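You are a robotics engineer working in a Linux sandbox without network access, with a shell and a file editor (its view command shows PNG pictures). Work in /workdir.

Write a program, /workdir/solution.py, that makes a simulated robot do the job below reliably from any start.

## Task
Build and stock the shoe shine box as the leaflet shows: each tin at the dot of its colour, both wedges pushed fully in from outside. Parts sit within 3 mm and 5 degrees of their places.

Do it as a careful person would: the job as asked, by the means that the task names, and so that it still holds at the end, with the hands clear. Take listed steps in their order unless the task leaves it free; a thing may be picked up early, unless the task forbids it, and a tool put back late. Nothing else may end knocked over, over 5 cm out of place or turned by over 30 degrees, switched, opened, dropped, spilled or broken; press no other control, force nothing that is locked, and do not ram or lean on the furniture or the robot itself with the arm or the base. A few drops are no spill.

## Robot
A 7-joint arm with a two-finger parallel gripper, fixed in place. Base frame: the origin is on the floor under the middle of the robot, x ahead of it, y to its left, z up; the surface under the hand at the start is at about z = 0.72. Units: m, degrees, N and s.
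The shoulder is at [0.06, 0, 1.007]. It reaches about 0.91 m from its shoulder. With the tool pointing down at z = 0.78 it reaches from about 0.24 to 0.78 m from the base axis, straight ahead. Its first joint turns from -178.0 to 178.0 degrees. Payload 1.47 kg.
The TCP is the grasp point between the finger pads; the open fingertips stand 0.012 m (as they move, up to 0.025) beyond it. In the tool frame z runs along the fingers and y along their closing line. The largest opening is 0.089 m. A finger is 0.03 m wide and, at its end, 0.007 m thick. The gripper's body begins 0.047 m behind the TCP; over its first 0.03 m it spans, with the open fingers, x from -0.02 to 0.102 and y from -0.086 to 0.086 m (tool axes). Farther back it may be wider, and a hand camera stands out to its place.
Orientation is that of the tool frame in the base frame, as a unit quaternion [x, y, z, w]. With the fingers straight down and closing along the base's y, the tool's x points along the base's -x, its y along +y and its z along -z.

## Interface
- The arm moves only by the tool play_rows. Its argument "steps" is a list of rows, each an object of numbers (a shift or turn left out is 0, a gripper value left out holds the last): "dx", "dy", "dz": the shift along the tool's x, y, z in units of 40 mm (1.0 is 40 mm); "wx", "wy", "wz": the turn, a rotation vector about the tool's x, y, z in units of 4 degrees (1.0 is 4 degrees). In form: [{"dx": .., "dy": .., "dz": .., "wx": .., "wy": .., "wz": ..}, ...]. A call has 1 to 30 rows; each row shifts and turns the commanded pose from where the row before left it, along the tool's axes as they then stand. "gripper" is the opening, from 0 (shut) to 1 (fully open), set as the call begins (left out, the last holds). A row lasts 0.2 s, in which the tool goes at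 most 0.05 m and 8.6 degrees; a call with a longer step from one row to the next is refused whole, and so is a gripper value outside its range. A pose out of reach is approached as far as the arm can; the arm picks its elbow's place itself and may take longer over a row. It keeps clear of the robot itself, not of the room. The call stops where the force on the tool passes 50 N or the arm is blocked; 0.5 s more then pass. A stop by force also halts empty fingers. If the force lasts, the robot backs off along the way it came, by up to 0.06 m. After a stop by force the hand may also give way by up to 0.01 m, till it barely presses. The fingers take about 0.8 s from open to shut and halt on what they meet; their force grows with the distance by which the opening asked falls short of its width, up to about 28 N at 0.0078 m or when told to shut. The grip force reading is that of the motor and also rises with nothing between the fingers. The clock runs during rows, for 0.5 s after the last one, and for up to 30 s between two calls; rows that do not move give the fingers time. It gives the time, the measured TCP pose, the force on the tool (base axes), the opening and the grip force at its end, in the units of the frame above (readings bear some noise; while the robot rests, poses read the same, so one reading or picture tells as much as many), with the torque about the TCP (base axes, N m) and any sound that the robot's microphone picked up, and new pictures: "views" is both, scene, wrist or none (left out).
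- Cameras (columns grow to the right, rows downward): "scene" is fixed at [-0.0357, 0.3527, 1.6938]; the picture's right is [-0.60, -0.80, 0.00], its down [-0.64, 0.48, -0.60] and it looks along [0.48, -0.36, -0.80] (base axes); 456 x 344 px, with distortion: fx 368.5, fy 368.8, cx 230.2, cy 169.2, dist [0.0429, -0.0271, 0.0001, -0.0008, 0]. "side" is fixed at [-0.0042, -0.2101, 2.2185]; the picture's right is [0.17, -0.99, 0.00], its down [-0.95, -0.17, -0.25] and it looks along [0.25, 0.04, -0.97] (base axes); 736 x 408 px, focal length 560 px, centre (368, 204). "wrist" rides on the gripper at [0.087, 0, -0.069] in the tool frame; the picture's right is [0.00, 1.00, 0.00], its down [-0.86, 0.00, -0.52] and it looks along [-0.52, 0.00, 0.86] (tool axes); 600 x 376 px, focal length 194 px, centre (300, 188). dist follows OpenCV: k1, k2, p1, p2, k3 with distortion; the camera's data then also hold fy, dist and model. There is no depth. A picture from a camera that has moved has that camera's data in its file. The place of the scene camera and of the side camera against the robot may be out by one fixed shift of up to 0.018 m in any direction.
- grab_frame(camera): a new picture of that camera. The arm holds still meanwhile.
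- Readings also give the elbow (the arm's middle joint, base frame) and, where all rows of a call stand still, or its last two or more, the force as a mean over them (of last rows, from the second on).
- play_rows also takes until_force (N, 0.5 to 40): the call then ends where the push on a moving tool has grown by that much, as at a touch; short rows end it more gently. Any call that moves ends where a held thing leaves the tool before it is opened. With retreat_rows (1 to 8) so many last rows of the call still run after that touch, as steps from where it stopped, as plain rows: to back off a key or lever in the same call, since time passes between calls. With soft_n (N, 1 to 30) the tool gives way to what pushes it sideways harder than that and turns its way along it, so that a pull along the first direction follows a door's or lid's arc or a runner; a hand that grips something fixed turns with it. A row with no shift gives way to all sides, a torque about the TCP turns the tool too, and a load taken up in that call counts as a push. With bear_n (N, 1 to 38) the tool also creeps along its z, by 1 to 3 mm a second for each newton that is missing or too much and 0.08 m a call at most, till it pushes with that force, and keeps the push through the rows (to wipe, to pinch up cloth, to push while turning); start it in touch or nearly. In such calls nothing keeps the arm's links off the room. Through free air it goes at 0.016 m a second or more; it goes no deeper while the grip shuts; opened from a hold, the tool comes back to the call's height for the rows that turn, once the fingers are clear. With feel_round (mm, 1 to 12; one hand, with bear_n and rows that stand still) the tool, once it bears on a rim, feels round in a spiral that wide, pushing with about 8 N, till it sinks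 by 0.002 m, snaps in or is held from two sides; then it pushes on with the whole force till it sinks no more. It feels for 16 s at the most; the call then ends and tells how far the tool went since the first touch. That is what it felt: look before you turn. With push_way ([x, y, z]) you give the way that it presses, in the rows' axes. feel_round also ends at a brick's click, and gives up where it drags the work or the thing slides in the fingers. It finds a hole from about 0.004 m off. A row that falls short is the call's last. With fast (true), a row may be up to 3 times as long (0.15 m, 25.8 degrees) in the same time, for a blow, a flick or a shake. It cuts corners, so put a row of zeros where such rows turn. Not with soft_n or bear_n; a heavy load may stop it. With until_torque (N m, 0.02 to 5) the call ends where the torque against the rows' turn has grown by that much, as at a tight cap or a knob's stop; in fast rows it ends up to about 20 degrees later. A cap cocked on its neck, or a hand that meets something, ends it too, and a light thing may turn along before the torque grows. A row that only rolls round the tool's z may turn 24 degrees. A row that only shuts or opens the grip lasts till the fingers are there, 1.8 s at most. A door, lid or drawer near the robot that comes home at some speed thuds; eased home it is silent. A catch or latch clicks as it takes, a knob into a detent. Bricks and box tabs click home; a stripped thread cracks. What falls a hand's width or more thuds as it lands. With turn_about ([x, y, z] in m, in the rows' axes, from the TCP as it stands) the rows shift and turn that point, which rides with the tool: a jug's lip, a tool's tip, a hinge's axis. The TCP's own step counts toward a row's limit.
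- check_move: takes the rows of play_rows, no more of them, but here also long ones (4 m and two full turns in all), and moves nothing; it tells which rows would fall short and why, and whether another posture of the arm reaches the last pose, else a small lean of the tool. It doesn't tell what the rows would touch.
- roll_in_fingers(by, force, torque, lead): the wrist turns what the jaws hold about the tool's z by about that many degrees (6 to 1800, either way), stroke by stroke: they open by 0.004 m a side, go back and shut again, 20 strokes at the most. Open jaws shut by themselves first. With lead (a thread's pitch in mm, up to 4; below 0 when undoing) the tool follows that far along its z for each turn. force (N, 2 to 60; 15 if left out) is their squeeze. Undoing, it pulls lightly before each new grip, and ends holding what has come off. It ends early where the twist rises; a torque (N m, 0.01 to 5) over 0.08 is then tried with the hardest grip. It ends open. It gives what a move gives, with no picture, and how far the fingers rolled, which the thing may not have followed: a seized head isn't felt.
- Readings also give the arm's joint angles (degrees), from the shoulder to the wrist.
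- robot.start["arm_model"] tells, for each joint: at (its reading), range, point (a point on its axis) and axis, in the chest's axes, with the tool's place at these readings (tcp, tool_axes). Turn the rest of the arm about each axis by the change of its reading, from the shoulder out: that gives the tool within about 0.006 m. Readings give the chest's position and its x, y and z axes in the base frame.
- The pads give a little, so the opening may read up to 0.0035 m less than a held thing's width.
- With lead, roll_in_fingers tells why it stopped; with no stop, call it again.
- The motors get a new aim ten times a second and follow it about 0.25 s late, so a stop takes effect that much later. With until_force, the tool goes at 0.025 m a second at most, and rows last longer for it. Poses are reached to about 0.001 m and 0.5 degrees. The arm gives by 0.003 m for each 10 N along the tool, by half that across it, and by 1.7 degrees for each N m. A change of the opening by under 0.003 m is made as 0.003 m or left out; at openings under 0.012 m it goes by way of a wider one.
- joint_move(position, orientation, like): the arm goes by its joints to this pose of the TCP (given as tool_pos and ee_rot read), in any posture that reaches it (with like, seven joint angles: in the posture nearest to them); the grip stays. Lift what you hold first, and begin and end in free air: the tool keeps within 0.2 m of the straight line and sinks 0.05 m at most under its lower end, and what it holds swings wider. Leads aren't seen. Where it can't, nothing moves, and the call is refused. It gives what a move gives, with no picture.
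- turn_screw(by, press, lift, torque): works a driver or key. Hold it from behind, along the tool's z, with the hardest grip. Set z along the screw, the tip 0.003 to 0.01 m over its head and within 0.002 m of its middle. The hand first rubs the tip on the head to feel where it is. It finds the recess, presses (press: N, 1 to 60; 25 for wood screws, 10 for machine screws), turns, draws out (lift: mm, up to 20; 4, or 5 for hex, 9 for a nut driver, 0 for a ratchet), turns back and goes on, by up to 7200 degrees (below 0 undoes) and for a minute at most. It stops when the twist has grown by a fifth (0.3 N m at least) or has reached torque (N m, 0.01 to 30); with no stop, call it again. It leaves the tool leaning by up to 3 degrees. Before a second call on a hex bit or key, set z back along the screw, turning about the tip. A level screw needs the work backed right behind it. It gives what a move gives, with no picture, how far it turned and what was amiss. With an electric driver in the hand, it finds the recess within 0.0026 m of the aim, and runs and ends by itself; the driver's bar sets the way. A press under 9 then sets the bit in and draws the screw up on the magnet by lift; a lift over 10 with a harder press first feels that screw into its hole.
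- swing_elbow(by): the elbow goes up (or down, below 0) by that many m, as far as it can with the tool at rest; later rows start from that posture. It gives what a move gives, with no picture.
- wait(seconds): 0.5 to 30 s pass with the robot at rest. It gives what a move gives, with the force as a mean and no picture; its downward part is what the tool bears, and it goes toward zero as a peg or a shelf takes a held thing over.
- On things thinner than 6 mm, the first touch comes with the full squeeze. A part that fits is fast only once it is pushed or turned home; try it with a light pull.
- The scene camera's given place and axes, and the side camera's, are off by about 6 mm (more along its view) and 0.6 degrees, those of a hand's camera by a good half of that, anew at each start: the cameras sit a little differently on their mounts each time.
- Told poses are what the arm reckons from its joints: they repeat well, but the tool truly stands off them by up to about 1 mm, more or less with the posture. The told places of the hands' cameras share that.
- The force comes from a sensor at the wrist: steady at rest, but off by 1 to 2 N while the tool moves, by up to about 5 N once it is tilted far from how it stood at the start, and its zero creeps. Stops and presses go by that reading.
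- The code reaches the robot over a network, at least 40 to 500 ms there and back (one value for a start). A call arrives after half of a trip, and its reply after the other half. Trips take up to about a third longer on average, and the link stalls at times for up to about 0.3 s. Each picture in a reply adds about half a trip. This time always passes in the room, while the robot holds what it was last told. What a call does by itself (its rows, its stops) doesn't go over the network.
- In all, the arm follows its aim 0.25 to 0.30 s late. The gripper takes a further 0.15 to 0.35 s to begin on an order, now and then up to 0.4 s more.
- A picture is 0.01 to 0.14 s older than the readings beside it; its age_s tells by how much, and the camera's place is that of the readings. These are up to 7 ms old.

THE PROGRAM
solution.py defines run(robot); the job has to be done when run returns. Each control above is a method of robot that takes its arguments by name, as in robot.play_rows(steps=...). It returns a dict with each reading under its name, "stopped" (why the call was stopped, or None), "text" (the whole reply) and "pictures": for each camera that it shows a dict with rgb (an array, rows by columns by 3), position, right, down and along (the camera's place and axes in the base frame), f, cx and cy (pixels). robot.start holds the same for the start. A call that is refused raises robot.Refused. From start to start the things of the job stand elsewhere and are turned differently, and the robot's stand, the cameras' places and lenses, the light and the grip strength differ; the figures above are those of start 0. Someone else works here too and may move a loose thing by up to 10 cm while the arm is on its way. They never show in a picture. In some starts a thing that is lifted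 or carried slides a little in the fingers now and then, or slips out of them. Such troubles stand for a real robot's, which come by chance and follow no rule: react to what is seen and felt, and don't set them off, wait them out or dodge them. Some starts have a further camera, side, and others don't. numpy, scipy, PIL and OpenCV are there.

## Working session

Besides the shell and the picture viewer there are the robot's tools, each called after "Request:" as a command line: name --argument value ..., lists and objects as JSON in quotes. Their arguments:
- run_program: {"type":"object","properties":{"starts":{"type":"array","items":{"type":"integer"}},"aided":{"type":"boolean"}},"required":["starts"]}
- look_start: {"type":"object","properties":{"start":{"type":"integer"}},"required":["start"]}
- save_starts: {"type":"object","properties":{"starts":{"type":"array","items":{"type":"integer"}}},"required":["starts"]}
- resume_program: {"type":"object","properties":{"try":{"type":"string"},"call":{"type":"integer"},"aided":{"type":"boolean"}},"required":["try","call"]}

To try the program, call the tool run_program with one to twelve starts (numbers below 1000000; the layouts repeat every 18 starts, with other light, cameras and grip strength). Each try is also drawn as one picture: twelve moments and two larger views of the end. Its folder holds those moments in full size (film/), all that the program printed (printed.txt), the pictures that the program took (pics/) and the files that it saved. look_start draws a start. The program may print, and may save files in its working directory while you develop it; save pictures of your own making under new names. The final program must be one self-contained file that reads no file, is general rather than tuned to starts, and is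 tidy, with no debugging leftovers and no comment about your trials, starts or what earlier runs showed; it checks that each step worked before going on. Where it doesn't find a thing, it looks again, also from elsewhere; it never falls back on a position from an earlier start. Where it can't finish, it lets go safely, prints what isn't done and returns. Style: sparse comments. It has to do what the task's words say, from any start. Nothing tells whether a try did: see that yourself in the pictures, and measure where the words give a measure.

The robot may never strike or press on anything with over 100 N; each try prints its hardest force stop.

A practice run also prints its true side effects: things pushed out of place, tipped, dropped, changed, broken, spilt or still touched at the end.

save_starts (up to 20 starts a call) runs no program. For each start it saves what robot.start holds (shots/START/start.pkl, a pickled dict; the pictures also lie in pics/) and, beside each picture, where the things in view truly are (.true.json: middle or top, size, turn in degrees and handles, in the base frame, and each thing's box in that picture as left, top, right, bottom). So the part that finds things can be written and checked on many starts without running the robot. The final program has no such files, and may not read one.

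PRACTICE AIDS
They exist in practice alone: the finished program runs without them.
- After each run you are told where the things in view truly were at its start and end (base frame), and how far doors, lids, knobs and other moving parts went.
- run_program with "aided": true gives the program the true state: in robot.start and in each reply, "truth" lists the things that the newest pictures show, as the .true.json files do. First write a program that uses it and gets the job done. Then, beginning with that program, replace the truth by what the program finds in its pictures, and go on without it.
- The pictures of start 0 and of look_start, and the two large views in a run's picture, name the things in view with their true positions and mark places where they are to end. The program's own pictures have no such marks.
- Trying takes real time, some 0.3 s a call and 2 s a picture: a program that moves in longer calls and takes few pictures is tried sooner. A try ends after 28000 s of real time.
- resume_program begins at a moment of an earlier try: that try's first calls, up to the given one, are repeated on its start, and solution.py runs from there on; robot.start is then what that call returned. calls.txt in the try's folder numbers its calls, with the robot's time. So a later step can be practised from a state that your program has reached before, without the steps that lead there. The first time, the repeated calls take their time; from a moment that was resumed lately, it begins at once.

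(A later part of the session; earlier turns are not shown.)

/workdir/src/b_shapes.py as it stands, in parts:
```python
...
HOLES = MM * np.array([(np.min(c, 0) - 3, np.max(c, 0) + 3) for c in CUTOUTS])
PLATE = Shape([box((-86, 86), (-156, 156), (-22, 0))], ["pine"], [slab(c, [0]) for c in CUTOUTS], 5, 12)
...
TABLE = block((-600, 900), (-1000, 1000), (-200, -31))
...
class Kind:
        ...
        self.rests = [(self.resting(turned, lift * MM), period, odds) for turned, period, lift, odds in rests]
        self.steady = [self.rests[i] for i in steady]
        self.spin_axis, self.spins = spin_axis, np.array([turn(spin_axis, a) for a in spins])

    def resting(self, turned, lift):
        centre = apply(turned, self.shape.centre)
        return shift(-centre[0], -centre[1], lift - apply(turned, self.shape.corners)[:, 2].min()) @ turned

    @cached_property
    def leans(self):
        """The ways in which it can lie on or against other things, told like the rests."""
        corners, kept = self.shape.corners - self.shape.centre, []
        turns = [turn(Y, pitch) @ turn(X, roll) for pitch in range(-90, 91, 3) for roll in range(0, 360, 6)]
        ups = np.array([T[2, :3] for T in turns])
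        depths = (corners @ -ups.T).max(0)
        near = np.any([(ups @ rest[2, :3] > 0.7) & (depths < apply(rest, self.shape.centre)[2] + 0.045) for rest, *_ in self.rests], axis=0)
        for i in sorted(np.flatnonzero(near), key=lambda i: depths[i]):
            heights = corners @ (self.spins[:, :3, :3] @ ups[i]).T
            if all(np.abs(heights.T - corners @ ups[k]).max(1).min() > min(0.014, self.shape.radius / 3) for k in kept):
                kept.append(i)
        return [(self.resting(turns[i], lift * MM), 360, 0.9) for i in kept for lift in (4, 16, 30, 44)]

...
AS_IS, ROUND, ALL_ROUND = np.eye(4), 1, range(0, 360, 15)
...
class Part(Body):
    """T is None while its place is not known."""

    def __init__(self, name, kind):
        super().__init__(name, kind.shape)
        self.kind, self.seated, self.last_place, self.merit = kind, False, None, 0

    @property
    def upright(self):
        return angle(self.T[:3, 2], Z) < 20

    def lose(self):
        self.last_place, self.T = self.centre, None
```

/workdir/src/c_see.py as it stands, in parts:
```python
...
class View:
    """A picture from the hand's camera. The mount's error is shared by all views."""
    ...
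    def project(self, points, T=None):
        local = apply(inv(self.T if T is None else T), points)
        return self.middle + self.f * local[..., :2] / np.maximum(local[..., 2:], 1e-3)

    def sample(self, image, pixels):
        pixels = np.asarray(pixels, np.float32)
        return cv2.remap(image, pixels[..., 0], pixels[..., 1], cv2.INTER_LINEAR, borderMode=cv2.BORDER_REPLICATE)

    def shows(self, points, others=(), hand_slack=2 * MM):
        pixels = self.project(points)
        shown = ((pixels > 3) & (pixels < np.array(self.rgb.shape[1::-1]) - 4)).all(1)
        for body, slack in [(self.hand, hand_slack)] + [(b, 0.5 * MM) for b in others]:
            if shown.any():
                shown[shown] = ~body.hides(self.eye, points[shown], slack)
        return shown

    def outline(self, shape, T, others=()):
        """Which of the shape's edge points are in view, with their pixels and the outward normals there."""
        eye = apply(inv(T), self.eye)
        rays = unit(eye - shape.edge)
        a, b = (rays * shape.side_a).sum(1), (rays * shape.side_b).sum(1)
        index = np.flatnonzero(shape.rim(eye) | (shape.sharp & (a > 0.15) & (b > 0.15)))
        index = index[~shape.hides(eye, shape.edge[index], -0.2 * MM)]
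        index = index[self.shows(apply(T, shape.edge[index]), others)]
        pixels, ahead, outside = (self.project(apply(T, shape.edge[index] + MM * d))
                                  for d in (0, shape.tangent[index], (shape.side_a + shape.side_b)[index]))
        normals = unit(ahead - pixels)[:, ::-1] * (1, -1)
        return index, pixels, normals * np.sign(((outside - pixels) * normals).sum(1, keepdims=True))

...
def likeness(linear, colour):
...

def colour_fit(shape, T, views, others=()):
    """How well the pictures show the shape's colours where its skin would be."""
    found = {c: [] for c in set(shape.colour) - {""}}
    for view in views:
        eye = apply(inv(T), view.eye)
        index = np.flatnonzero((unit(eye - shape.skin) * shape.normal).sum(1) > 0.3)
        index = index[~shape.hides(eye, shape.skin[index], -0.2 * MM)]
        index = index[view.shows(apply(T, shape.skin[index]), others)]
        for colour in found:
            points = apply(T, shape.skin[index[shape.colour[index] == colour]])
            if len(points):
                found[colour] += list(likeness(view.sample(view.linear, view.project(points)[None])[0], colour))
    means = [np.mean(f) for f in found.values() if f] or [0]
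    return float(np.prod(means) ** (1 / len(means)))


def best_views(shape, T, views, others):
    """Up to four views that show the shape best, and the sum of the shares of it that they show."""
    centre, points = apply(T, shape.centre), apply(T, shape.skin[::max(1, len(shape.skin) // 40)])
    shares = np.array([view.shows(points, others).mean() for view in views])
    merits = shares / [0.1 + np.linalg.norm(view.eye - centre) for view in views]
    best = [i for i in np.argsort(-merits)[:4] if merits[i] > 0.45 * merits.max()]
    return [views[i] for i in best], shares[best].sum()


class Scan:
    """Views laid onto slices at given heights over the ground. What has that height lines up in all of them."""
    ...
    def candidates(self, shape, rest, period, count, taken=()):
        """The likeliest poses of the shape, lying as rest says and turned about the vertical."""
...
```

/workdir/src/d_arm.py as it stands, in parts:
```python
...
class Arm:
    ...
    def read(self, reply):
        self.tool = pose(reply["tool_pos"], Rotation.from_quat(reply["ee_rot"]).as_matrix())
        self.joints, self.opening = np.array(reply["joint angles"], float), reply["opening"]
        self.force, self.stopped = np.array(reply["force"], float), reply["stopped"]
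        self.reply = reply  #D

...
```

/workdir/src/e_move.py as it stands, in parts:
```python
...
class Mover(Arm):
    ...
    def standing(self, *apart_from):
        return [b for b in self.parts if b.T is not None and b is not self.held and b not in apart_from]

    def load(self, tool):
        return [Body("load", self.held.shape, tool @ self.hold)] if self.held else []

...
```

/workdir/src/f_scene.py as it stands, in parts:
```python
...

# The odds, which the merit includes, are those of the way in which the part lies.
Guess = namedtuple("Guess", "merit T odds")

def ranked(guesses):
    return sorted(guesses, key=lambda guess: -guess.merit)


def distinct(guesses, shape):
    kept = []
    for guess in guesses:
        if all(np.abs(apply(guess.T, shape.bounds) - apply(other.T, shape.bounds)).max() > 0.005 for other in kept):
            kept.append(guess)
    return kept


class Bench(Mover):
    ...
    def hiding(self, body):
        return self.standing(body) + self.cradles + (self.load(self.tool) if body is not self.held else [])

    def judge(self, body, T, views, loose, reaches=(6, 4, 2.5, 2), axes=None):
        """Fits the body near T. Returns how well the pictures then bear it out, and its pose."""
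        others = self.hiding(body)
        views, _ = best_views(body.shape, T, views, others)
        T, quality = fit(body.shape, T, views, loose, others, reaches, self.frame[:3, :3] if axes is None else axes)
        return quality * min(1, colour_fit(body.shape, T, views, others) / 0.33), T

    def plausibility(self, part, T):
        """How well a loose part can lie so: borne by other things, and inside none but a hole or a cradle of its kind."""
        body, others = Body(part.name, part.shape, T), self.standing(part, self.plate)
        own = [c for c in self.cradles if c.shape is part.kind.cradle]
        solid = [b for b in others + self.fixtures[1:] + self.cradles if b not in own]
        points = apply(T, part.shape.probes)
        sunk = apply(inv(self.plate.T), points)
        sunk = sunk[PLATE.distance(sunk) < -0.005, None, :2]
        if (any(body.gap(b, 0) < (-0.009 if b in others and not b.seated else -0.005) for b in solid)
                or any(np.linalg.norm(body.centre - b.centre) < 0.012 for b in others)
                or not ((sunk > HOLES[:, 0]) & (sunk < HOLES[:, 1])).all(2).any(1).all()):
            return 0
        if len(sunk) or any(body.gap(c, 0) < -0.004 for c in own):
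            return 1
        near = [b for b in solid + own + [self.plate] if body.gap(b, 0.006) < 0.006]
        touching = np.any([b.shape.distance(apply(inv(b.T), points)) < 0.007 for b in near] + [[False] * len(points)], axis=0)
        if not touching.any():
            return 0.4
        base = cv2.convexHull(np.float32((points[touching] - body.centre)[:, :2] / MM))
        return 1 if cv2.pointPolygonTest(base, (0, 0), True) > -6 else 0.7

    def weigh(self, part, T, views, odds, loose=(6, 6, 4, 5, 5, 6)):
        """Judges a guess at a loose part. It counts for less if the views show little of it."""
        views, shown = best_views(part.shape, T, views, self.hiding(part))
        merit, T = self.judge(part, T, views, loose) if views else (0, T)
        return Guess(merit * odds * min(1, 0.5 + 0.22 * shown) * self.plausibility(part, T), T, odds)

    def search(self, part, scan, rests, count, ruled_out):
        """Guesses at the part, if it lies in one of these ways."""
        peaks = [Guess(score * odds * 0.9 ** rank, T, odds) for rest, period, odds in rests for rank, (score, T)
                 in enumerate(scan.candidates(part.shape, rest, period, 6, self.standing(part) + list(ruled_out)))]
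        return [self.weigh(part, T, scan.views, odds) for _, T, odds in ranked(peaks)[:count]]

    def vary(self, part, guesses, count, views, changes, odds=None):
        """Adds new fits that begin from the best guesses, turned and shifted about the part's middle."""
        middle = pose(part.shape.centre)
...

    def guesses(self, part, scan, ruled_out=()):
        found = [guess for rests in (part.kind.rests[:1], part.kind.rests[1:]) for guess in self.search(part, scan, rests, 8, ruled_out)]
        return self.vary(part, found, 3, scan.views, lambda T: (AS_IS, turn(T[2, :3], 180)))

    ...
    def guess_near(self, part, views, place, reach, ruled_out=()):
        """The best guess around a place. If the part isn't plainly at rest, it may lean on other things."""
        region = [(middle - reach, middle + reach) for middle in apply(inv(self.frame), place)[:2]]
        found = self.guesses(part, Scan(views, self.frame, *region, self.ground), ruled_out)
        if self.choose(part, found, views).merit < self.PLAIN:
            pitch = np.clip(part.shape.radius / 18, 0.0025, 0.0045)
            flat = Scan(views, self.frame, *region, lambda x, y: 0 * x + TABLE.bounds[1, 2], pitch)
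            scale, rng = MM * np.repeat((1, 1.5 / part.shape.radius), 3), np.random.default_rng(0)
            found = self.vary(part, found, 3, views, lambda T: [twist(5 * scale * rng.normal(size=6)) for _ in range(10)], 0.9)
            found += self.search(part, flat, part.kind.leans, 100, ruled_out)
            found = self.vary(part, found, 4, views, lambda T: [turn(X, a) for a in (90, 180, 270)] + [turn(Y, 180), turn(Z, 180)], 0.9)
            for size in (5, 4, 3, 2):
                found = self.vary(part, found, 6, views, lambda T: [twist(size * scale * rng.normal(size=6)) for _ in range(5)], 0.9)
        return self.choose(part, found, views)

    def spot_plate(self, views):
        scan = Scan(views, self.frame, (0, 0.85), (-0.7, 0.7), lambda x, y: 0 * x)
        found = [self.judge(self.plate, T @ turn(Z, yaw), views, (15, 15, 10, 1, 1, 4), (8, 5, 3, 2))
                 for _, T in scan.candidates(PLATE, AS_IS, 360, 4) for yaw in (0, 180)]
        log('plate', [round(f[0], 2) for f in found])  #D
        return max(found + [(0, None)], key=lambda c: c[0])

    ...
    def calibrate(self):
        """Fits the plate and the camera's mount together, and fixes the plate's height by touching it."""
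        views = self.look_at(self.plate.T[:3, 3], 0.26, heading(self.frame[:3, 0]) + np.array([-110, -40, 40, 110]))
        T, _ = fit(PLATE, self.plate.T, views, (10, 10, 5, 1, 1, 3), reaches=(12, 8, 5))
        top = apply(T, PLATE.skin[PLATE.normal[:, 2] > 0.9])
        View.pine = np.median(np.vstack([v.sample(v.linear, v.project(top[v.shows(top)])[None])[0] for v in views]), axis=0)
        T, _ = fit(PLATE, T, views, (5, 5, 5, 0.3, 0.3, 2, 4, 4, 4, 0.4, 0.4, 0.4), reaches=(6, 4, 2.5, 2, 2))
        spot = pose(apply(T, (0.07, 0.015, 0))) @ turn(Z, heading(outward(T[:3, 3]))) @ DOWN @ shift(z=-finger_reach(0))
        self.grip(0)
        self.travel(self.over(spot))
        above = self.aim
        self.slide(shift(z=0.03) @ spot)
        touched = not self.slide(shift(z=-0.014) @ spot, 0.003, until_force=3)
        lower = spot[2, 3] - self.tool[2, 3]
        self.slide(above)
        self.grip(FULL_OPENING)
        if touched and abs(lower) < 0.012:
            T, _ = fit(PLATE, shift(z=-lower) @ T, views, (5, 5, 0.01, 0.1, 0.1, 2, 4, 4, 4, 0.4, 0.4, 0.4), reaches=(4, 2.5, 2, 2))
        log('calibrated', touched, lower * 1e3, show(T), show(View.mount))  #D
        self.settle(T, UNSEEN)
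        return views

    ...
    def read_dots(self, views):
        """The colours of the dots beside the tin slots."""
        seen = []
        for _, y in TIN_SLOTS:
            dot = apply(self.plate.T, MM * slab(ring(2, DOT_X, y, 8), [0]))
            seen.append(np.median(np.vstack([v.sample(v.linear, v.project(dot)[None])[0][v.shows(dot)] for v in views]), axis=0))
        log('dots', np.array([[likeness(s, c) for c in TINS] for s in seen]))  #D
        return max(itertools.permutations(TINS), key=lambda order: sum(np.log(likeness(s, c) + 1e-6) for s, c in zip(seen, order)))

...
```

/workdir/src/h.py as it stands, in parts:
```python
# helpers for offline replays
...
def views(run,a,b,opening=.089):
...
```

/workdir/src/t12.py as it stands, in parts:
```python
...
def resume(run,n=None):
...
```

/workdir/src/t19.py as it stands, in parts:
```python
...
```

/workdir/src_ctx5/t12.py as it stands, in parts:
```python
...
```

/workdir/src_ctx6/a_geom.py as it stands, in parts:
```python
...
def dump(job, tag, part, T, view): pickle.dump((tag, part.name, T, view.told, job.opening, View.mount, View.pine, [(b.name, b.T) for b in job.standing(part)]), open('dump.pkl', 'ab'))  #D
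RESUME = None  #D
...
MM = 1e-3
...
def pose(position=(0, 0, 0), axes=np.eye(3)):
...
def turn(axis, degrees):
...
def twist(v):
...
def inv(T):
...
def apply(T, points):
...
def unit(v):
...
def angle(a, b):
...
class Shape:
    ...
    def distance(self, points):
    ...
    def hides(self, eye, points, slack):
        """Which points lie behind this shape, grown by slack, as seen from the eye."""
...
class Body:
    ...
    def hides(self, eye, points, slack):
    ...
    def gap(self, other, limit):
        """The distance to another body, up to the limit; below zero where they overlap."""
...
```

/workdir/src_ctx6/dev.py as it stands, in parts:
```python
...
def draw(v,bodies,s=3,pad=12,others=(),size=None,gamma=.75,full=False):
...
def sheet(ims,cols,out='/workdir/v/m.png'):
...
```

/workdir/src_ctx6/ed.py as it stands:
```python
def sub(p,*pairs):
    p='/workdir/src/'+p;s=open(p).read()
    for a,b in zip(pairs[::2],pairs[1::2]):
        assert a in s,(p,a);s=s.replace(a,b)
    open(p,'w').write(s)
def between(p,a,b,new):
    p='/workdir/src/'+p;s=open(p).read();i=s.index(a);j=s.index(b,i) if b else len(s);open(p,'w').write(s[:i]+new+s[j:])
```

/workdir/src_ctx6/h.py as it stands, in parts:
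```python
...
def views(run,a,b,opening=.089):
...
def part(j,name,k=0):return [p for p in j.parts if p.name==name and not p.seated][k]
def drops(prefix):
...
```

View /workdir/v/m2.png

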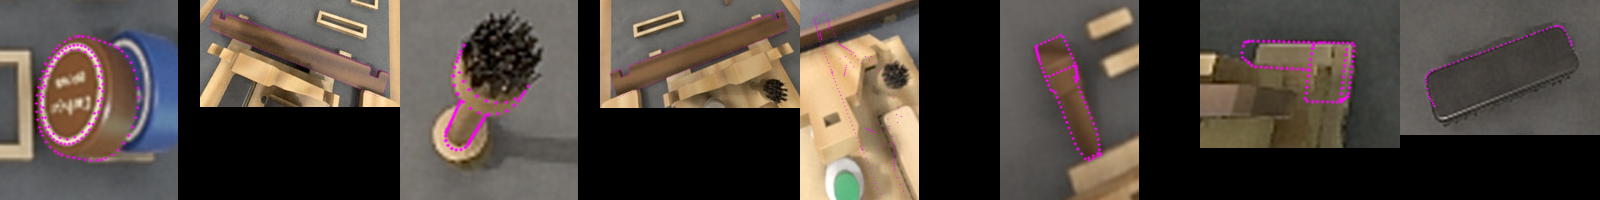

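```bash
cd /workdir; export OMP_NUM_THREADS=1 OPENBLAS_NUM_THREADS=1; cat > src/t14.py <<'E'
exec(open('/workdir/src/h.py').read())
log=lambda *a,**k:None
D=list(drops('017'));R=pickle.load(open('v/true17.pkl','rb'));rng=np.random.default_rng(0)
def hue(shape,T,V,others,colour):
    o=[]
    for view in V:
        eye=apply(inv(T),view.eye);index=np.flatnonzero(((unit(eye-shape.skin)*shape.normal).sum(1)>.3)&(shape.colour==colour))
        index=index[~shape.hides(eye,shape.skin[index],-.2*MM)];index=index[view.shows(apply(T,shape.skin[index]),others)]
        if len(index):o+=list(view.sample(view.linear,view.project(apply(T,shape.skin[index]))[None])[0])
    if not o:return None
    r,g,b=np.log(np.array(o)/View.pine+.01).T;return np.median([r-g,b-g,(r+g+b)/3],axis=1).round(2)
for i in (6,18,26,36,41):
    run,n,name,at=D[i];j=resume(run,n);p=[p for p in j.parts if p.name==name and p.T is None][0];V=views(run,n,n+14,0)[:3]
    x,y=at[:2];G=ranked(j.guesses(p,Scan(V,j.frame,(x-.2,x+.2),(y-.2,y+.2),j.ground)))
    print(i,'slat',[hue(b.shape,b.T,V,j.hiding(b),'walnut') for b in j.standing() if b.name in('slat','footrest')])
    for g in distinct(G,p.shape)[:4]:print('  ',round(g.merit,2),(apply(inv(j.frame)@g.T,p.shape.centre)*1e3).round(),g.T[2,:3].round(1),hue(p.shape,g.T,V,j.hiding(p),'walnut'))
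print(j.weigh(p,R[41],V,1)[0],j.plausibility(p,R[41]),j.judge(p,R[41],V,(1,)*6)[0])
run,n,name,at=D[29];j=resume(run,n);p=[p for p in j.parts if p.name==name and p.T is None][0];V=views(run,n,n+14,0)[:3];F=[]
for k in range(150):
    T=j.frame@pose(MM*(np.array((32,-132,41))+rng.normal(0,8,3)),(twist(np.r_[0,0,0,rng.normal(0,.15,3)])@turn(X,-42))[:3,:3])@pose(-p.shape.centre)
    F.append(j.judge(p,T,V,(6,6,6,10,10,10)))
for _ in range(4):
    F=sorted(F,key=lambda c:-c[0])[:6];F+=[j.judge(p,T@pose(p.shape.centre)@twist(rng.normal(0,1,6)*[.003,.003,.003,.04,.04,.04])@pose(-p.shape.centre),V,(6,6,6,10,10,10)) for _,T in F*4]
m,T=max(F,key=lambda c:c[0]);B=Body('',p.shape,T);print(m,(apply(inv(j.frame)@T,p.shape.centre)*1e3).round(),T[2,:3].round(2),[(b.name,round(B.gap(b,.01)*1e3)) for b in j.standing()+j.cradles+j.fixtures if B.gap(b,.01)<.01])
sheet([draw(v,[B],size=(520,400),pad=20) for v in V],3)
E
python src/t14.py
```

```text
6 slat [array([ 0.11,  0.37, -1.46], dtype=float32), array([ 0.15,  0.09, -1.78], dtype=float32), None]
   0.76 [ -94. -245.  -12.] [-0.  0.  1.] [ 0.14  0.32 -1.44]
   0.58 [ -96. -245.  -18.] [-0.3 -0.  -0.9] [ 0.15  0.31 -1.42]
   0.56 [ -97. -240.  -17.] [ 0. -1. -0.] [ 0.13  0.34 -1.52]
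   0.44 [ -95. -248.  -18.] [-0.  1.  0.] [ 0.12  0.36 -1.54]
18 slat [None, array([ 0.13,  0.38, -1.27], dtype=float32), None]
   0.71 [-99. -74. -16.] [ 0.   1.  -0.1] [ 0.17  0.26 -2.08]
   0.56 [-105.  -73.  -16.] [-0.   0.1  1. ] [ 0.14  0.32 -1.94]
   0.45 [ -96. -102.  -15.] [0. 1. 0.] [ 0.13  0.26 -2.84]
   0.43 [-98. -87.  -1.] [ 1. -0.  0.] [ 0.21  0.16 -1.83]
26 slat [array([ 0.14,  0.26, -1.37], dtype=float32), array([-0.07,  0.34, -2.56], dtype=float32), array([ 0.21,  0.16, -2.01], dtype=float32)]
   0.74 [-131.  139.  -13.] [-0.  1. -0.] [ 0.15  0.3  -1.51]
   0.56 [-135.  142.  -16.] [-0.3 -0.  -1. ] [ 0.17  0.29 -1.47]
   0.51 [-132.  143.  -10.] [-0.2  0.2  1. ] [ 0.16  0.3  -1.6 ]
   0.4 [-137.  143.  -16.] [ 0. -1.  0.] [ 0.15  0.3  -1.56]
36 slat [array([ 0.22, -0.26, -3.09], dtype=float32), array([ 0.18,  0.18, -1.65], dtype=float32), array([ 0.18,  0.16, -2.09], dtype=float32)]
   0.47 [-84. 147.   1.] [ 0.1 -1.  -0.1] [-0.05 -0.05 -2.06]
   0.4 [-74. 156.   4.] [ 0.1  1.  -0. ] [-0.05 -0.13 -2.39]
   0.26 [-61.  88.  11.] [ 0. -0.  1.] [ 0.09 -0.3  -2.9 ]
   0.23 [-62. 103.  11.] [ 0. -0.  1.] [ 0.1  -0.32 -3.07]
41 slat [array([ 0.24,  0.07, -2.17], dtype=float32), array([ 0.22, -0.03, -2.52], dtype=float32), None]
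   0.6 [ -63. -188.  -15.] [0.3 0.1 0.9] [ 0.31 -0.   -2.45]
   0.41 [ -62. -189.  -15.] [ 0.1 -0.1  1. ] [ 0.27  0.03 -2.39]
   0.36 [ 101. -111.    1.] [ 1.  -0.1 -0.1] [ 0.04  0.47 -2.47]
   0.36 [ -62. -189.  -12.] [ 0.  -0.1  1. ] [ 0.29  0.03 -2.4 ]
0.7947399267878159 1 0.7993023020810174
0.684227174625678 [  31. -131.   38.] [-0.   -0.67  0.75] [('base plate', 0), ('top bar', 7), ('slat', 6), ('bottle', -6), ('cradle', 9), ('furniture', -2), ('furniture', 7), ('furniture', 3)]
```

View /workdir/v/m.png

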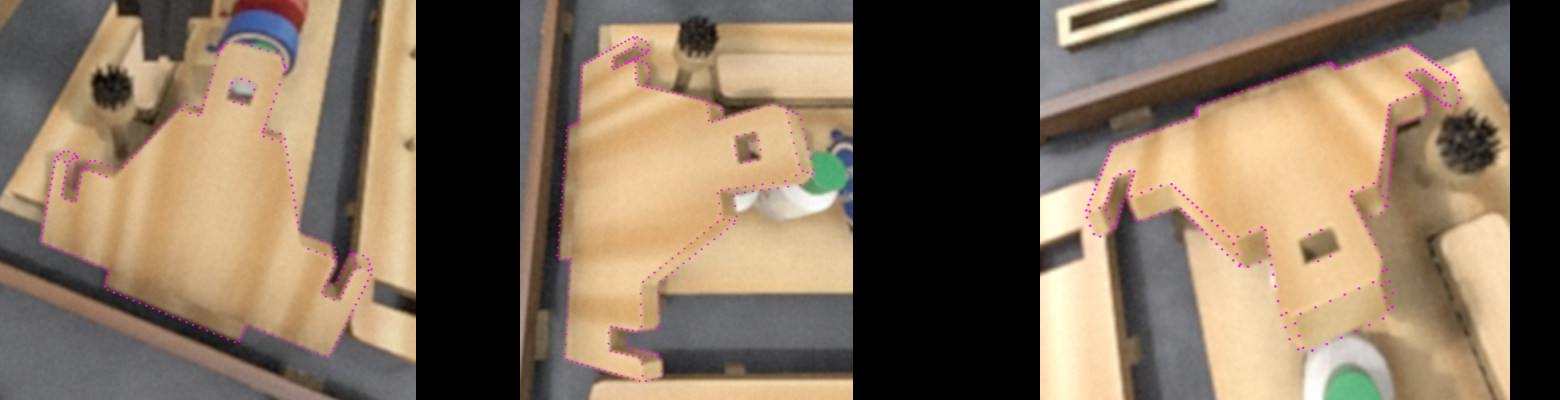

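```bash
cd /workdir; export OMP_NUM_THREADS=1 OPENBLAS_NUM_THREADS=1; python - <<'E'
exec(open('/workdir/src/ed.py').read())
sub('b_shapes.py','''    @cached_property
    def leans(self):
''','''    def at_rest(self, T):
        ups = self.spins[:, :3, :3] @ T[2, :3]
        return any((ups @ rest[2, :3]).max() > 0.965 for rest, *_ in self.rests)

    @cached_property
    def leans(self):
''','''        self.kind, self.seated, self.last_place, self.merit = kind, False, None, 0
''','''        self.kind, self.seated, self.last_place, self.merit, self.misses = kind, False, None, 0, []
''','''    """T is None while its place is not known."""''','''    """T is None while its place is not known. misses are the places where it was reached for in vain."""''',
'''        self.last_place, self.T = self.centre, None''','''        self.last_place, self.T = self.centre, None

    def miss(self):
        self.misses.append(self.centre)
        self.lose()''')
between('f_scene.py','    def plausibility(self','    def search(','''    def plausibility(self, part, T):
        """How well a loose part can lie so: borne by other things, and inside none but a hole or a cradle of its kind."""
        body, others = Body(part.name, part.shape, T), self.standing(part, self.plate)
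        if any(np.linalg.norm(body.centre - other.centre) < 0.012 for other in others):
            return 0
        own = [c for c in self.cradles if c.shape is part.kind.cradle]
        gaps = {b: body.gap(b, 0.006) for b in others + self.fixtures[1:] + self.cradles + [self.plate]}
        near, points = [b for b in gaps if gaps[b] < 0.006], apply(T, part.shape.probes)
        local = apply(inv(self.plate.T), points)
        in_hole = ((local[:, None, :2] > HOLES[:, 0]) & (local[:, None, :2] < HOLES[:, 1])).all(2).any(1)
        held_up = any(gaps[b] < -0.004 for b in own) or (local[in_hole, 2] < -0.004).any()
        gaps[self.plate] = PLATE.distance(local[~in_hole]).min(initial=0)
        depth = max(-gap - 0.004 * (b in others) for b, gap in gaps.items() if b not in own)
        if held_up:
            borne = True
        elif len(near) == 1 and near[0] not in others + self.cradles:
            borne = part.kind.at_rest(T)
        else:
            touching = points[np.any([b.shape.distance(apply(inv(b.T), points)) < 0.007 for b in near] + [0 * in_hole], axis=0)]
            base = np.float32((touching - body.centre)[:, :2] / MM)
            borne = len(base) and cv2.pointPolygonTest(cv2.convexHull(base), (0, 0), True) > -6
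        return np.clip(1.6 - depth / 0.006, 0, 1) * (1 if borne else 0.7)

    def weigh(self, part, T, views, odds, loose=(6, 6, 4, 5, 5, 6)):
        """Judges a guess at a loose part. It counts for less if the views show little of it."""
        views, shown = best_views(part.shape, T, views, self.hiding(part))
        merit, T = self.judge(part, T, views, loose) if views else (0, T)
        misses = sum(np.linalg.norm(apply(T, part.shape.centre) - place) < 0.012 for place in part.misses)
        return Guess(merit * odds * min(1, 0.5 + 0.22 * shown) * 0.85 ** misses * self.plausibility(part, T), T, odds)

''')
sub('f_scene.py','''        found = [guess for rests in (part.kind.rests[:1], part.kind.rests[1:]) for guess in self.search(part, scan, rests, 8, ruled_out)]
''','''        found = [guess for rest in part.kind.rests for guess in self.search(part, scan, [rest], 6, ruled_out)]
''','''            for size in (5, 4, 3, 2):
                found = self.vary(part, found, 6, views, lambda T: [twist(size * scale * rng.normal(size=6)) for _ in range(5)], 0.9)
''','''            for size in (5, 4, 3, 5, 4, 3, 3, 2):
                found = self.vary(part, found, 4, views, lambda T: [twist(size * scale * rng.normal(size=6)) for _ in range(6)], 0.9)
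''')
E
(python src/t19.py 2 5 11 29 41 > v/o1.txt 2>&1 &  python src/t19.py 24 36 8 13 16 27 34  > v/o2.txt 2>&1; wait); cat v/o1.txt v/o2.txt
```

```text
2 73 brown tin 3 | 0.62 [131. 376.   8.] up [-0.09 -0.48 -0.87] | 25 s
5 74 slat 3 | 0.72 [ 11. 183.  -9.] up [-0.   -0.87 -0.5 ] | 38 s
11 77 dauber 3 | 0.65 [ 120. -353.   33.] up [-0.16  0.28  0.95] | 21 s
29 83 end panel 3 | 0.61 [  31. -131.   38.] up [-0.   -0.67  0.75] | 63 s
41 89 wedge 3 | 0.54 [ -60. -200.    2.] up [ 0.99 -0.13  0.03] | 33 s
24 82 slat 3 | 0.57 [  13. -183.   -8.] up [-0.    0.9  -0.44] | 28 s
36 86 wedge 3 | 0.49 [-82. 146.  -1.] up [ 0.17  0.05 -0.98] | 28 s
8 77 black brush 3 | 0.76 [  46. -353.    1.] up [-0.04  0.98 -0.17] | 29 s
13 79 black tin 3 | 0.59 [ 39. 294.  -2.] up [0.01 0.98 0.19] | 35 s
16 79 dauber 3 | 0.67 [  73. -322.  -11.] up [-0.72  0.69  0.09] | 30 s
27 83 black brush 3 | 0.75 [ -67. -511.  -16.] up [-0.02  0.03 -1.  ] | 35 s
34 86 dauber 3 | 0.68 [ 165. -361.   -8.] up [-0.77 -0.57 -0.28] | 29 s
```

```bash
cd /workdir; export OMP_NUM_THREADS=1 OPENBLAS_NUM_THREADS=1; cat > src/t14.py <<'E'
exec(open('/workdir/src/h.py').read())
log=lambda *a,**k:None
D=list(drops('017'));R=pickle.load(open('v/true17.pkl','rb'));ims=[];out={}
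for i in (8,27,41):
    run,n,name,at=D[i];j=resume(run,n);p=[p for p in j.parts if p.name==name and p.T is None][0];V=views(run,n,n+14,0)[:3]
    x,y=at[:2];G=ranked(j.guesses(p,Scan(V,j.frame,(x-.2,x+.2),(y-.2,y+.2),j.ground)))
    for g in distinct(G,p.shape)[:4]:print('  ',round(g.merit,2),(apply(inv(j.frame)@g.T,p.shape.centre)*1e3).round(),g.T[2,:3].round(1),j.plausibility(p,g.T))
    g=j.guess_near(p,V,apply(j.frame,(x,y,0)),.2);out[i]=G[0].T,g.T
    ims+=[draw(v,[Body('',p.shape,T)],size=(260,200),pad=14,gamma=.55) for T in (G[0].T,g.T) for v in V]
print(j.weigh(p,R[41],V,1)[0],j.plausibility(p,R[41]))
pickle.dump(out,open('v/amb.pkl','wb'));sheet(ims,6)
E
python src/t14.py
```

```text
   0.56 [  39. -355.   -3.] [0. 0. 1.] 1.0
   0.56 [  40. -355.   -2.] [-0.1  0.   1. ] 1.0
   0.52 [  40. -356.   -3.] [0.1 0.1 1. ] 0.9084101159414093
   0.49 [  42. -354.   -1.] [0. 1. 0.] 1.0Traceback (most recent call last):
  File "/workdir/src/t14.py", line 8, in <module>
    g=j.guess_near(p,V,apply(j.frame,(x,y,0)),.2);out[i]=G[0].T,g.T
                                                  ~~~^^^
IndexError: list assignment index out of range
```

View /workdir/v/m.png

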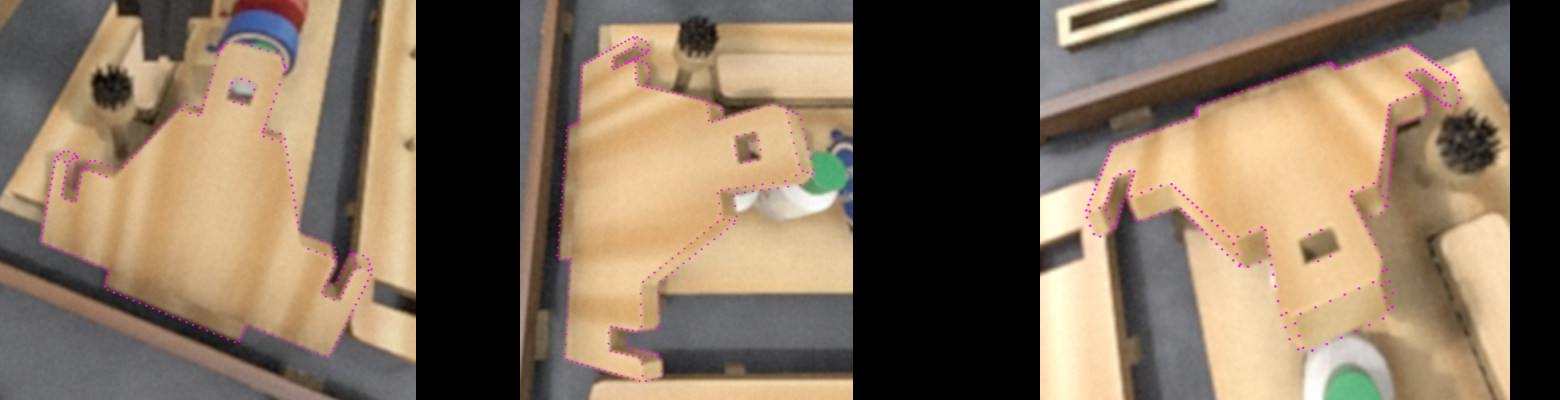

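```bash
cd /workdir; export OMP_NUM_THREADS=1 OPENBLAS_NUM_THREADS=1; sed -i 's/out={}/amb={}/; s/out\[i\]/amb[i]/; s/dump(out/dump(amb/' src/t14.py; python src/t14.py
```

```text
   0.56 [  39. -355.   -3.] [0. 0. 1.] 1.0
   0.56 [  40. -355.   -2.] [-0.1  0.   1. ] 1.0
   0.52 [  40. -356.   -3.] [0.1 0.1 1. ] 0.9084101159414093
   0.49 [  42. -354.   -1.] [0. 1. 0.] 1.0
   0.66 [  44. -395.   -8.] [-0.   1.   0.2] 1.0
   0.6 [  44. -394.   -6.] [-0.   1.   0.1] 1.0
   0.49 [ -67. -512.  -16.] [-0.  0. -1.] 1.0
   0.47 [ -35. -544.  -15.] [ 0.  0. -1.] 1.0
   0.52 [ -60. -200.    2.] [ 1.  -0.1  0. ] 1.0
   0.46 [ -59. -201.    3.] [ 1.   0.2 -0.1] 1.0
   0.4 [ -59. -190.  -15.] [ 0.1  1.  -0.1] 1.0
   0.4 [ -66. -190.  -13.] [ 0.1 -1.   0. ] 1.0
0.7947399267878159 1.0
```

View /workdir/v/m.png

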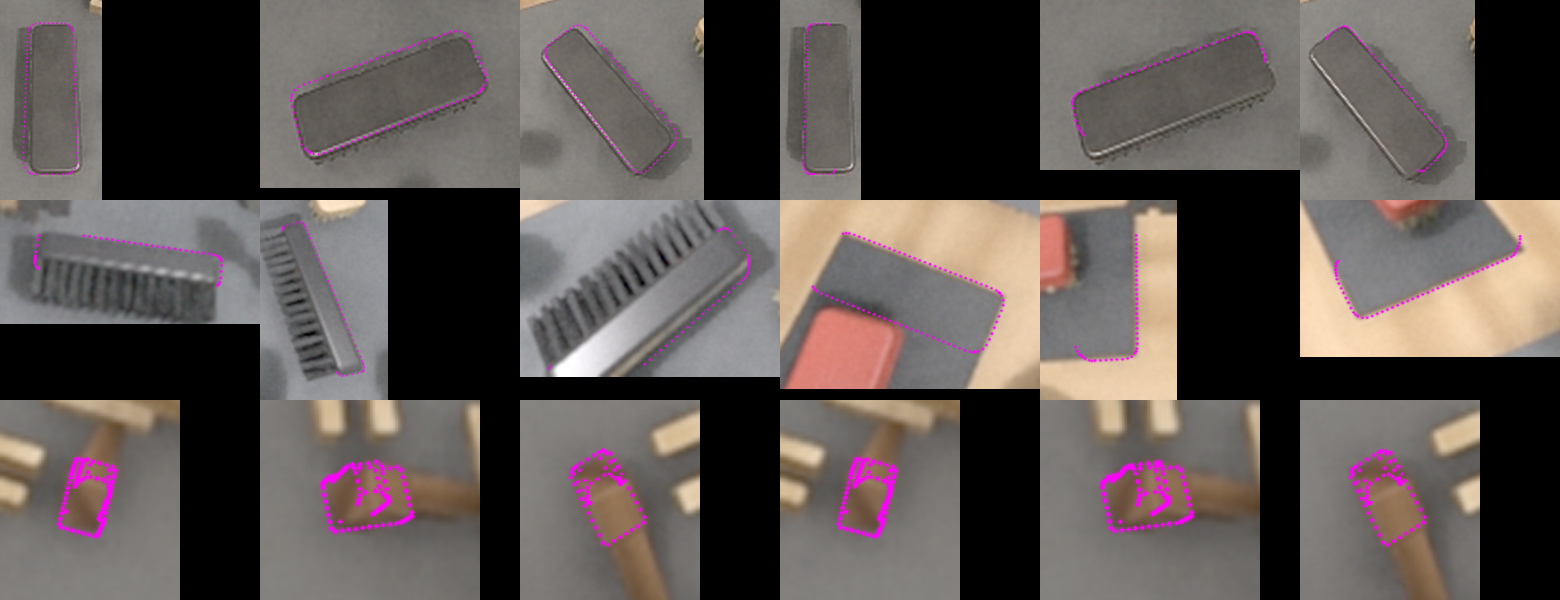

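```bash
cd /workdir; export OMP_NUM_THREADS=1 OPENBLAS_NUM_THREADS=1; cat > src/t14.py <<'E'
exec(open('/workdir/src/h.py').read())
log=lambda *a,**k:None
def rough(shape,T,V,others):
    o={True:[],False:[]}
    for view in best_views(shape,T,V,others)[0]:
        eye=apply(inv(T),view.eye);index=np.flatnonzero(((unit(eye-shape.skin)*shape.normal).sum(1)>.3)&(np.abs(shape.skin[:,0])<.04))
        index=index[~shape.hides(eye,shape.skin[index],-.2*MM)];index=index[view.shows(apply(T,shape.skin[index]),others)]
        if not len(index):continue
        a,b=(np.log(view.sample(view.linear,view.project(apply(T,shape.skin[index]+d*X))[None])[0].sum(1)+.01) for d in(.0015,-.0015))
        for k in o:o[k]+=list(np.abs(a-b)[(shape.colour[index]=='')==k])
    return ' '.join('%d:%.2f'%(len(o[k]),np.median(o[k]) if o[k] else -1) for k in (False,True))
D=list(drops('017'));amb=pickle.load(open('v/amb.pkl','rb'))
for i in (8,27):
    run,n,name,at=D[i];j=resume(run,n);p=[p for p in j.parts if p.name==name and p.T is None][0];V=views(run,n,n+14,0)[:3]
    print(i,[rough(p.shape,T,V,j.hiding(p)) for T in amb[i]])
for d in sorted(glob.glob('runs/01[67]*')):
    run=os.path.basename(d);j=resume(run);V=views(run,0,RESUME['n'])[1:];o=[]
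    for p in j.standing():
        if 'brush' in p.name:
            m=pose(p.shape.centre);o.append('%s%s %s / %s'%(p.name[:3],'U' if p.upright else 'S',rough(p.shape,p.T,V,j.hiding(p)),rough(p.shape,p.T@m@turn(X,90 if p.upright else -np.sign(p.T[2,1])*90)@inv(m),V,j.hiding(p))))
    print(run[-2:],' | '.join(o))
E
python src/t14.py
```

```text
8 ['215:0.07 0:-1.00', '117:0.06 169:0.07']
27 ['110:0.11 132:0.56', '50:0.07 208:0.07']
57 redU 353:0.02 103:0.08 / 301:0.03 166:0.02 | beiU 306:0.02 36:0.18 / 149:0.02 233:0.03 | blaU 329:0.06 84:0.17 / 253:0.09 188:0.06
58 redU 328:0.01 78:0.10 / 144:0.01 290:0.02 | beiU 325:0.01 52:0.27 / 174:0.01 233:0.01 | blaU 319:0.05 74:0.21 / 200:0.05 230:0.04
60 redU 327:0.02 75:0.09 / 261:0.03 169:0.02 | beiU 348:0.02 111:0.36 / 144:0.02 347:0.04 | blaU 347:0.05 108:0.16 / 312:0.07 168:0.06
62 redU 341:0.03 82:0.12 / 270:0.04 166:0.02 | beiU 328:0.03 71:0.74 / 148:0.02 290:0.04 | blaU 345:0.07 104:0.33 / 317:0.13 170:0.07
63 redU 370:0.02 160:0.06 / 134:0.02 404:0.03 | beiU 312:0.02 71:0.20 / 132:0.02 290:0.04 | blaU 309:0.07 30:0.17 / 152:0.06 221:0.08
66 redU 351:0.02 113:0.10 / 144:0.02 347:0.02 | beiU 370:0.02 146:0.55 / 371:0.12 164:0.01 | blaU 305:0.06 33:0.59 / 149:0.05 233:0.07
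69 redU 370:0.01 144:0.07 / 367:0.02 165:0.01 | beiU 315:0.01 65:0.34 / 144:0.01 273:0.02 | blaU 326:0.05 67:0.29 / 260:0.07 172:0.03
70 redU 343:0.02 83:0.03 / 142:0.02 294:0.02 | beiU 304:0.01 34:0.51 / 207:0.03 174:0.01 | blaS 205:0.06 175:0.32 / 303:0.10 28:0.08
72 redU 345:0.04 84:0.17 / 144:0.04 298:0.05 | beiU 311:0.04 40:0.58 / 212:0.06 173:0.03 | blaU 348:0.10 110:0.32 / 140:0.10 347:0.15
73 redU 336:0.02 77:0.10 / 264:0.02 168:0.02 | beiU 321:0.02 70:0.21 / 141:0.02 288:0.03 | blaU 352:0.07 114:0.42 / 320:0.12 166:0.04
74 redU 329:0.03 82:0.18 / 143:0.02 290:0.05 | beiU 303:0.02 33:0.31 / 200:0.03 176:0.02 | blaU 348:0.08 110:0.44 / 140:0.06 347:0.14
77 redU 327:0.02 78:0.19 / 135:0.02 289:0.04 | beiU 305:0.03 40:0.52 / 148:0.02 233:0.03 | blaU 306:0.06 37:0.62 / 149:0.07 233:0.08
79 redU 331:0.02 72:0.07 / 260:0.04 170:0.02 | beiU 309:0.02 37:0.77 / 202:0.03 173:0.02 | blaU 316:0.07 68:0.49 / 257:0.12 170:0.06
82 redU 349:0.02 89:0.06 / 144:0.02 307:0.03 | beiS 145:0.03 290:0.61 / 325:0.28 68:0.32 | blaU 291:0.07 16:0.14 / 171:0.07 174:0.06
83 redU 342:0.02 62:0.04 / 251:0.03 171:0.02 | beiU 324:0.02 70:0.27 / 257:0.04 170:0.02 | blaS 146:0.08 233:0.53 / 302:0.22 33:0.35
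85 redU 290:0.02 9:0.14 / 146:0.02 180:0.01 | beiU 283:0.01 0:-1.00 / 153:0.02 176:0.01 | blaU 327:0.05 49:0.31 / 224:0.08 173:0.05
86 redU 284:0.02 0:-1.00 / 150:0.02 176:0.02 | beiU 307:0.02 37:0.44 / 199:0.03 174:0.02 | blaU 342:0.08 96:0.40 / 313:0.17 171:0.06
89 redU 280:0.02 0:-1.00 / 150:0.01 176:0.02 | beiU 283:0.01 0:-1.00 / 153:0.01 176:0.01 | blaU 279:0.05 0:-1.00 / 149:0.05 176:0.04
```

```bash
cd /workdir; export OMP_NUM_THREADS=1 OPENBLAS_NUM_THREADS=1; python - <<'E'
exec(open('/workdir/src/ed.py').read())
between('b_shapes.py','    def at_rest(self','    @cached_property\n    def leans','''    def odds(self, T):
        """The odds of the rest that has that side up; none if there is no such rest."""
        ups = self.spins[:, :3, :3] @ T[2, :3]
        return max((odds for rest, _, odds in self.rests if (ups @ rest[2, :3]).max() > 0.965), default=0)

''')
sub('b_shapes.py','''lift * MM), 360, 0.9) for i in kept''','''lift * MM), 360, 1) for i in kept''')
sub('c_see.py','''    def outline(self, shape, T, others=()):
''','''    def colours(self, points):
        return self.sample(self.linear, self.project(points)[None])[0] if len(points) else np.zeros((0, 3))

    def skin(self, shape, T, others):
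        """Which of the shape's skin points are in view."""
        eye = apply(inv(T), self.eye)
        index = np.flatnonzero((unit(eye - shape.skin) * shape.normal).sum(1) > 0.3)
        index = index[~shape.hides(eye, shape.skin[index], -0.2 * MM)]
        return index[self.shows(apply(T, shape.skin[index]), others)]

    def outline(self, shape, T, others=()):
''')
between('c_see.py','def colour_fit(','def best_views(','''def colour_fit(shape, T, views, others):
    """How well the pictures show the shape's colours where its skin would be."""
    found = {c: [] for c in set(shape.colour) - {""}}
    for view in views:
        index = view.skin(shape, T, others)
        for colour in found:
            found[colour] += list(likeness(view.colours(apply(T, shape.skin[index[shape.colour[index] == colour]])), colour))
    means = [np.mean(f) for f in found.values() if f] or [0]
    return float(np.prod(means) ** (1 / len(means)))


def bristle_fit(shape, T, views, others):
    """How well the pictures show a brush's bristles, which have no colour given, to be rougher along it than its back."""
    rough, bristly = [], []
    for view in views if "" in shape.colour else ():
        index = view.skin(shape, T, others)
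        a, b = (np.log(view.colours(apply(T, shape.skin[index] + d * X)).sum(1) + 0.01) for d in (0.0015, -0.0015))
        rough, bristly = np.r_[rough, np.abs(a - b)], np.r_[bristly, shape.colour[index] == ""]
    if not 0 < sum(bristly) < len(bristly):
        return 1
    ratio = np.median(rough[bristly > 0]) / (np.median(rough[bristly == 0]) + 1e-3)
    return 1 - np.mean(bristly) * np.clip(2 - ratio / 1.5, 0, 1)


''')
sub('f_scene.py','''v.sample(v.linear, v.project(top[v.shows(top)])[None])[0]''','v.colours(top[v.shows(top)])',
'v.sample(v.linear, v.project(dot)[None])[0][v.shows(dot)]','v.colours(dot[v.shows(dot)])',
'borne = part.kind.at_rest(T)','borne = part.kind.odds(T)',
'''# The odds, which the merit includes, are those of the way in which the part lies.
Guess = namedtuple("Guess", "merit T odds")''','''Guess = namedtuple("Guess", "merit T")''')
between('f_scene.py','    def weigh(self','    def spot_plate(','''    def weigh(self, part, T, views, loose=(6, 6, 4, 5, 5, 6)):
        """Judges a guess at a loose part. It counts for less if the views show little of it."""
        others = self.hiding(part)
        views, shown = best_views(part.shape, T, views, others)
        merit, T = self.judge(part, T, views, loose) if views else (0, T)
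        misses = sum(np.linalg.norm(apply(T, part.shape.centre) - place) < 0.012 for place in part.misses)
        merit *= min(1, 0.5 + 0.22 * shown) * 0.85 ** misses * bristle_fit(part.shape, T, views, others)
        return Guess(merit * (part.kind.odds(T) or 0.88) * self.plausibility(part, T), T)

    def search(self, part, scan, rests, count, ruled_out):
        """Guesses at the part, if it lies in one of these ways."""
        peaks = [Guess(score * 0.9 ** rank, T) for rest, period, _ in rests for rank, (score, T)
                 in enumerate(scan.candidates(part.shape, rest, period, 6, self.standing(part) + list(ruled_out)))]
        return [self.weigh(part, T, scan.views) for _, T in ranked(peaks)[:count]]

    def vary(self, part, guesses, count, views, changes):
        """Adds new fits that begin from the best guesses, changed about the part's middle."""
        middle = pose(part.shape.centre)
        return guesses + [self.weigh(part, T @ middle @ change @ inv(middle), views, (5, 5, 5, 7, 7, 7))
                          for _, T in distinct(ranked(guesses), part.shape)[:count] for change in changes(T)]

    def guesses(self, part, scan, ruled_out=()):
        return [guess for rest in part.kind.rests for guess in self.vary(
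            part, self.search(part, scan, [rest], 6, ruled_out), 2, scan.views, lambda T: (AS_IS, turn(T[2, :3], 180)))]

    def choose(self, part, guesses, views):
        """The best guess. A part that seems to stand nearly upright is taken to do so, unless the pictures clearly say otherwise."""
        merit, T = best = ranked([Guess(0, None)] + guesses)[0]
        if merit and angle(T[:3, 2], Z) < 25:
            middle = pose(apply(T, part.shape.centre))
            straight = middle @ turn(unit(np.cross(T[:3, 2], Z)), angle(T[:3, 2], Z)) @ inv(middle) @ T
            other = self.weigh(part, straight, views, (4, 4, 4, 0.2, 0.2, 4))
            if other.merit > merit - 0.08:
                return Guess(max(merit, other.merit), other.T)
        return best

    def guess_near(self, part, views, place, reach, ruled_out=()):
        """The best guess around a place. If the part isn't plainly at rest, it may lean on other things."""
        def shakes(size, count):
            return lambda _: [twist(size * MM * np.repeat((1, 1.5 / part.shape.radius), 3) * rng.normal(size=6)) for _ in range(count)]

        region, rng = [(middle - reach, middle + reach) for middle in apply(inv(self.frame), place)[:2]], np.random.default_rng(0)
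        found = self.guesses(part, Scan(views, self.frame, *region, self.ground), ruled_out)
        if self.choose(part, found, views).merit < self.PLAIN:
            pitch = np.clip(part.shape.radius / 18, 0.0025, 0.0045)
            flat = Scan(views, self.frame, *region, lambda x, y: 0 * x + TABLE.bounds[1, 2], pitch)
            found = self.vary(part, found, 3, views, shakes(5, 10)) + self.search(part, flat, part.kind.leans, 100, ruled_out)
            found = self.vary(part, found, 4, views, lambda _: [turn(X, a) for a in (90, 180, 270)] + [turn(Y, 180), turn(Z, 180)])
            for size in (5, 4, 3, 5, 4, 3, 3, 2):
                found = self.vary(part, found, 4, views, shakes(size, 6))
        return self.choose(part, found, views)

''')
E
(python src/t19.py 2 5 11 29 41 > v/o1.txt 2>&1 &  python src/t19.py 24 36 8 13 27 38 18  > v/o2.txt 2>&1; wait); cat v/o1.txt v/o2.txt
```

```text
2 73 brown tin 3 | 0.61 [131. 376.   8.] up [-0.09 -0.48 -0.87] | 31 s
5 74 slat 3 | 0.71 [ 11. 183.  -9.] up [-0.   -0.87 -0.5 ] | 51 s
11 77 dauber 3 | 0.65 [ 118. -353.   31.] up [ 0.18 -0.18  0.97] | 28 s
29 83 end panel 3 | 0.60 [  31. -131.   38.] up [-0.   -0.67  0.75] | 65 s
41 89 wedge 3 | 0.72 [ -62. -188.  -16.] up [-0.4   0.   -0.91] | 34 s
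24 82 slat 3 | 0.56 [  13. -183.   -8.] up [-0.    0.9  -0.44] | 35 s
36 86 wedge 3 | 0.53 [-82. 147.  -2.] up [ 0.06 -0.99 -0.1 ] | 37 s
8 77 black brush 3 | 0.78 [  43. -354.   -5.] up [-0.  0.  1.] | 44 s
13 79 black tin 3 | 0.59 [ 39. 294.  -2.] up [0.01 0.98 0.19] | 37 s
27 83 black brush 3 | 0.74 [  44. -396.   -8.] up [-0.03  1.    0.04] | 41 s
38 89 black brush 3 | 0.73 [ 146. -440.   -4.] up [-0. -0.  1.] | 40 s
18 79 wedge 2 | 0.73 [-99. -74. -15.] up [-0.01  1.   -0.08] | 30 s
```

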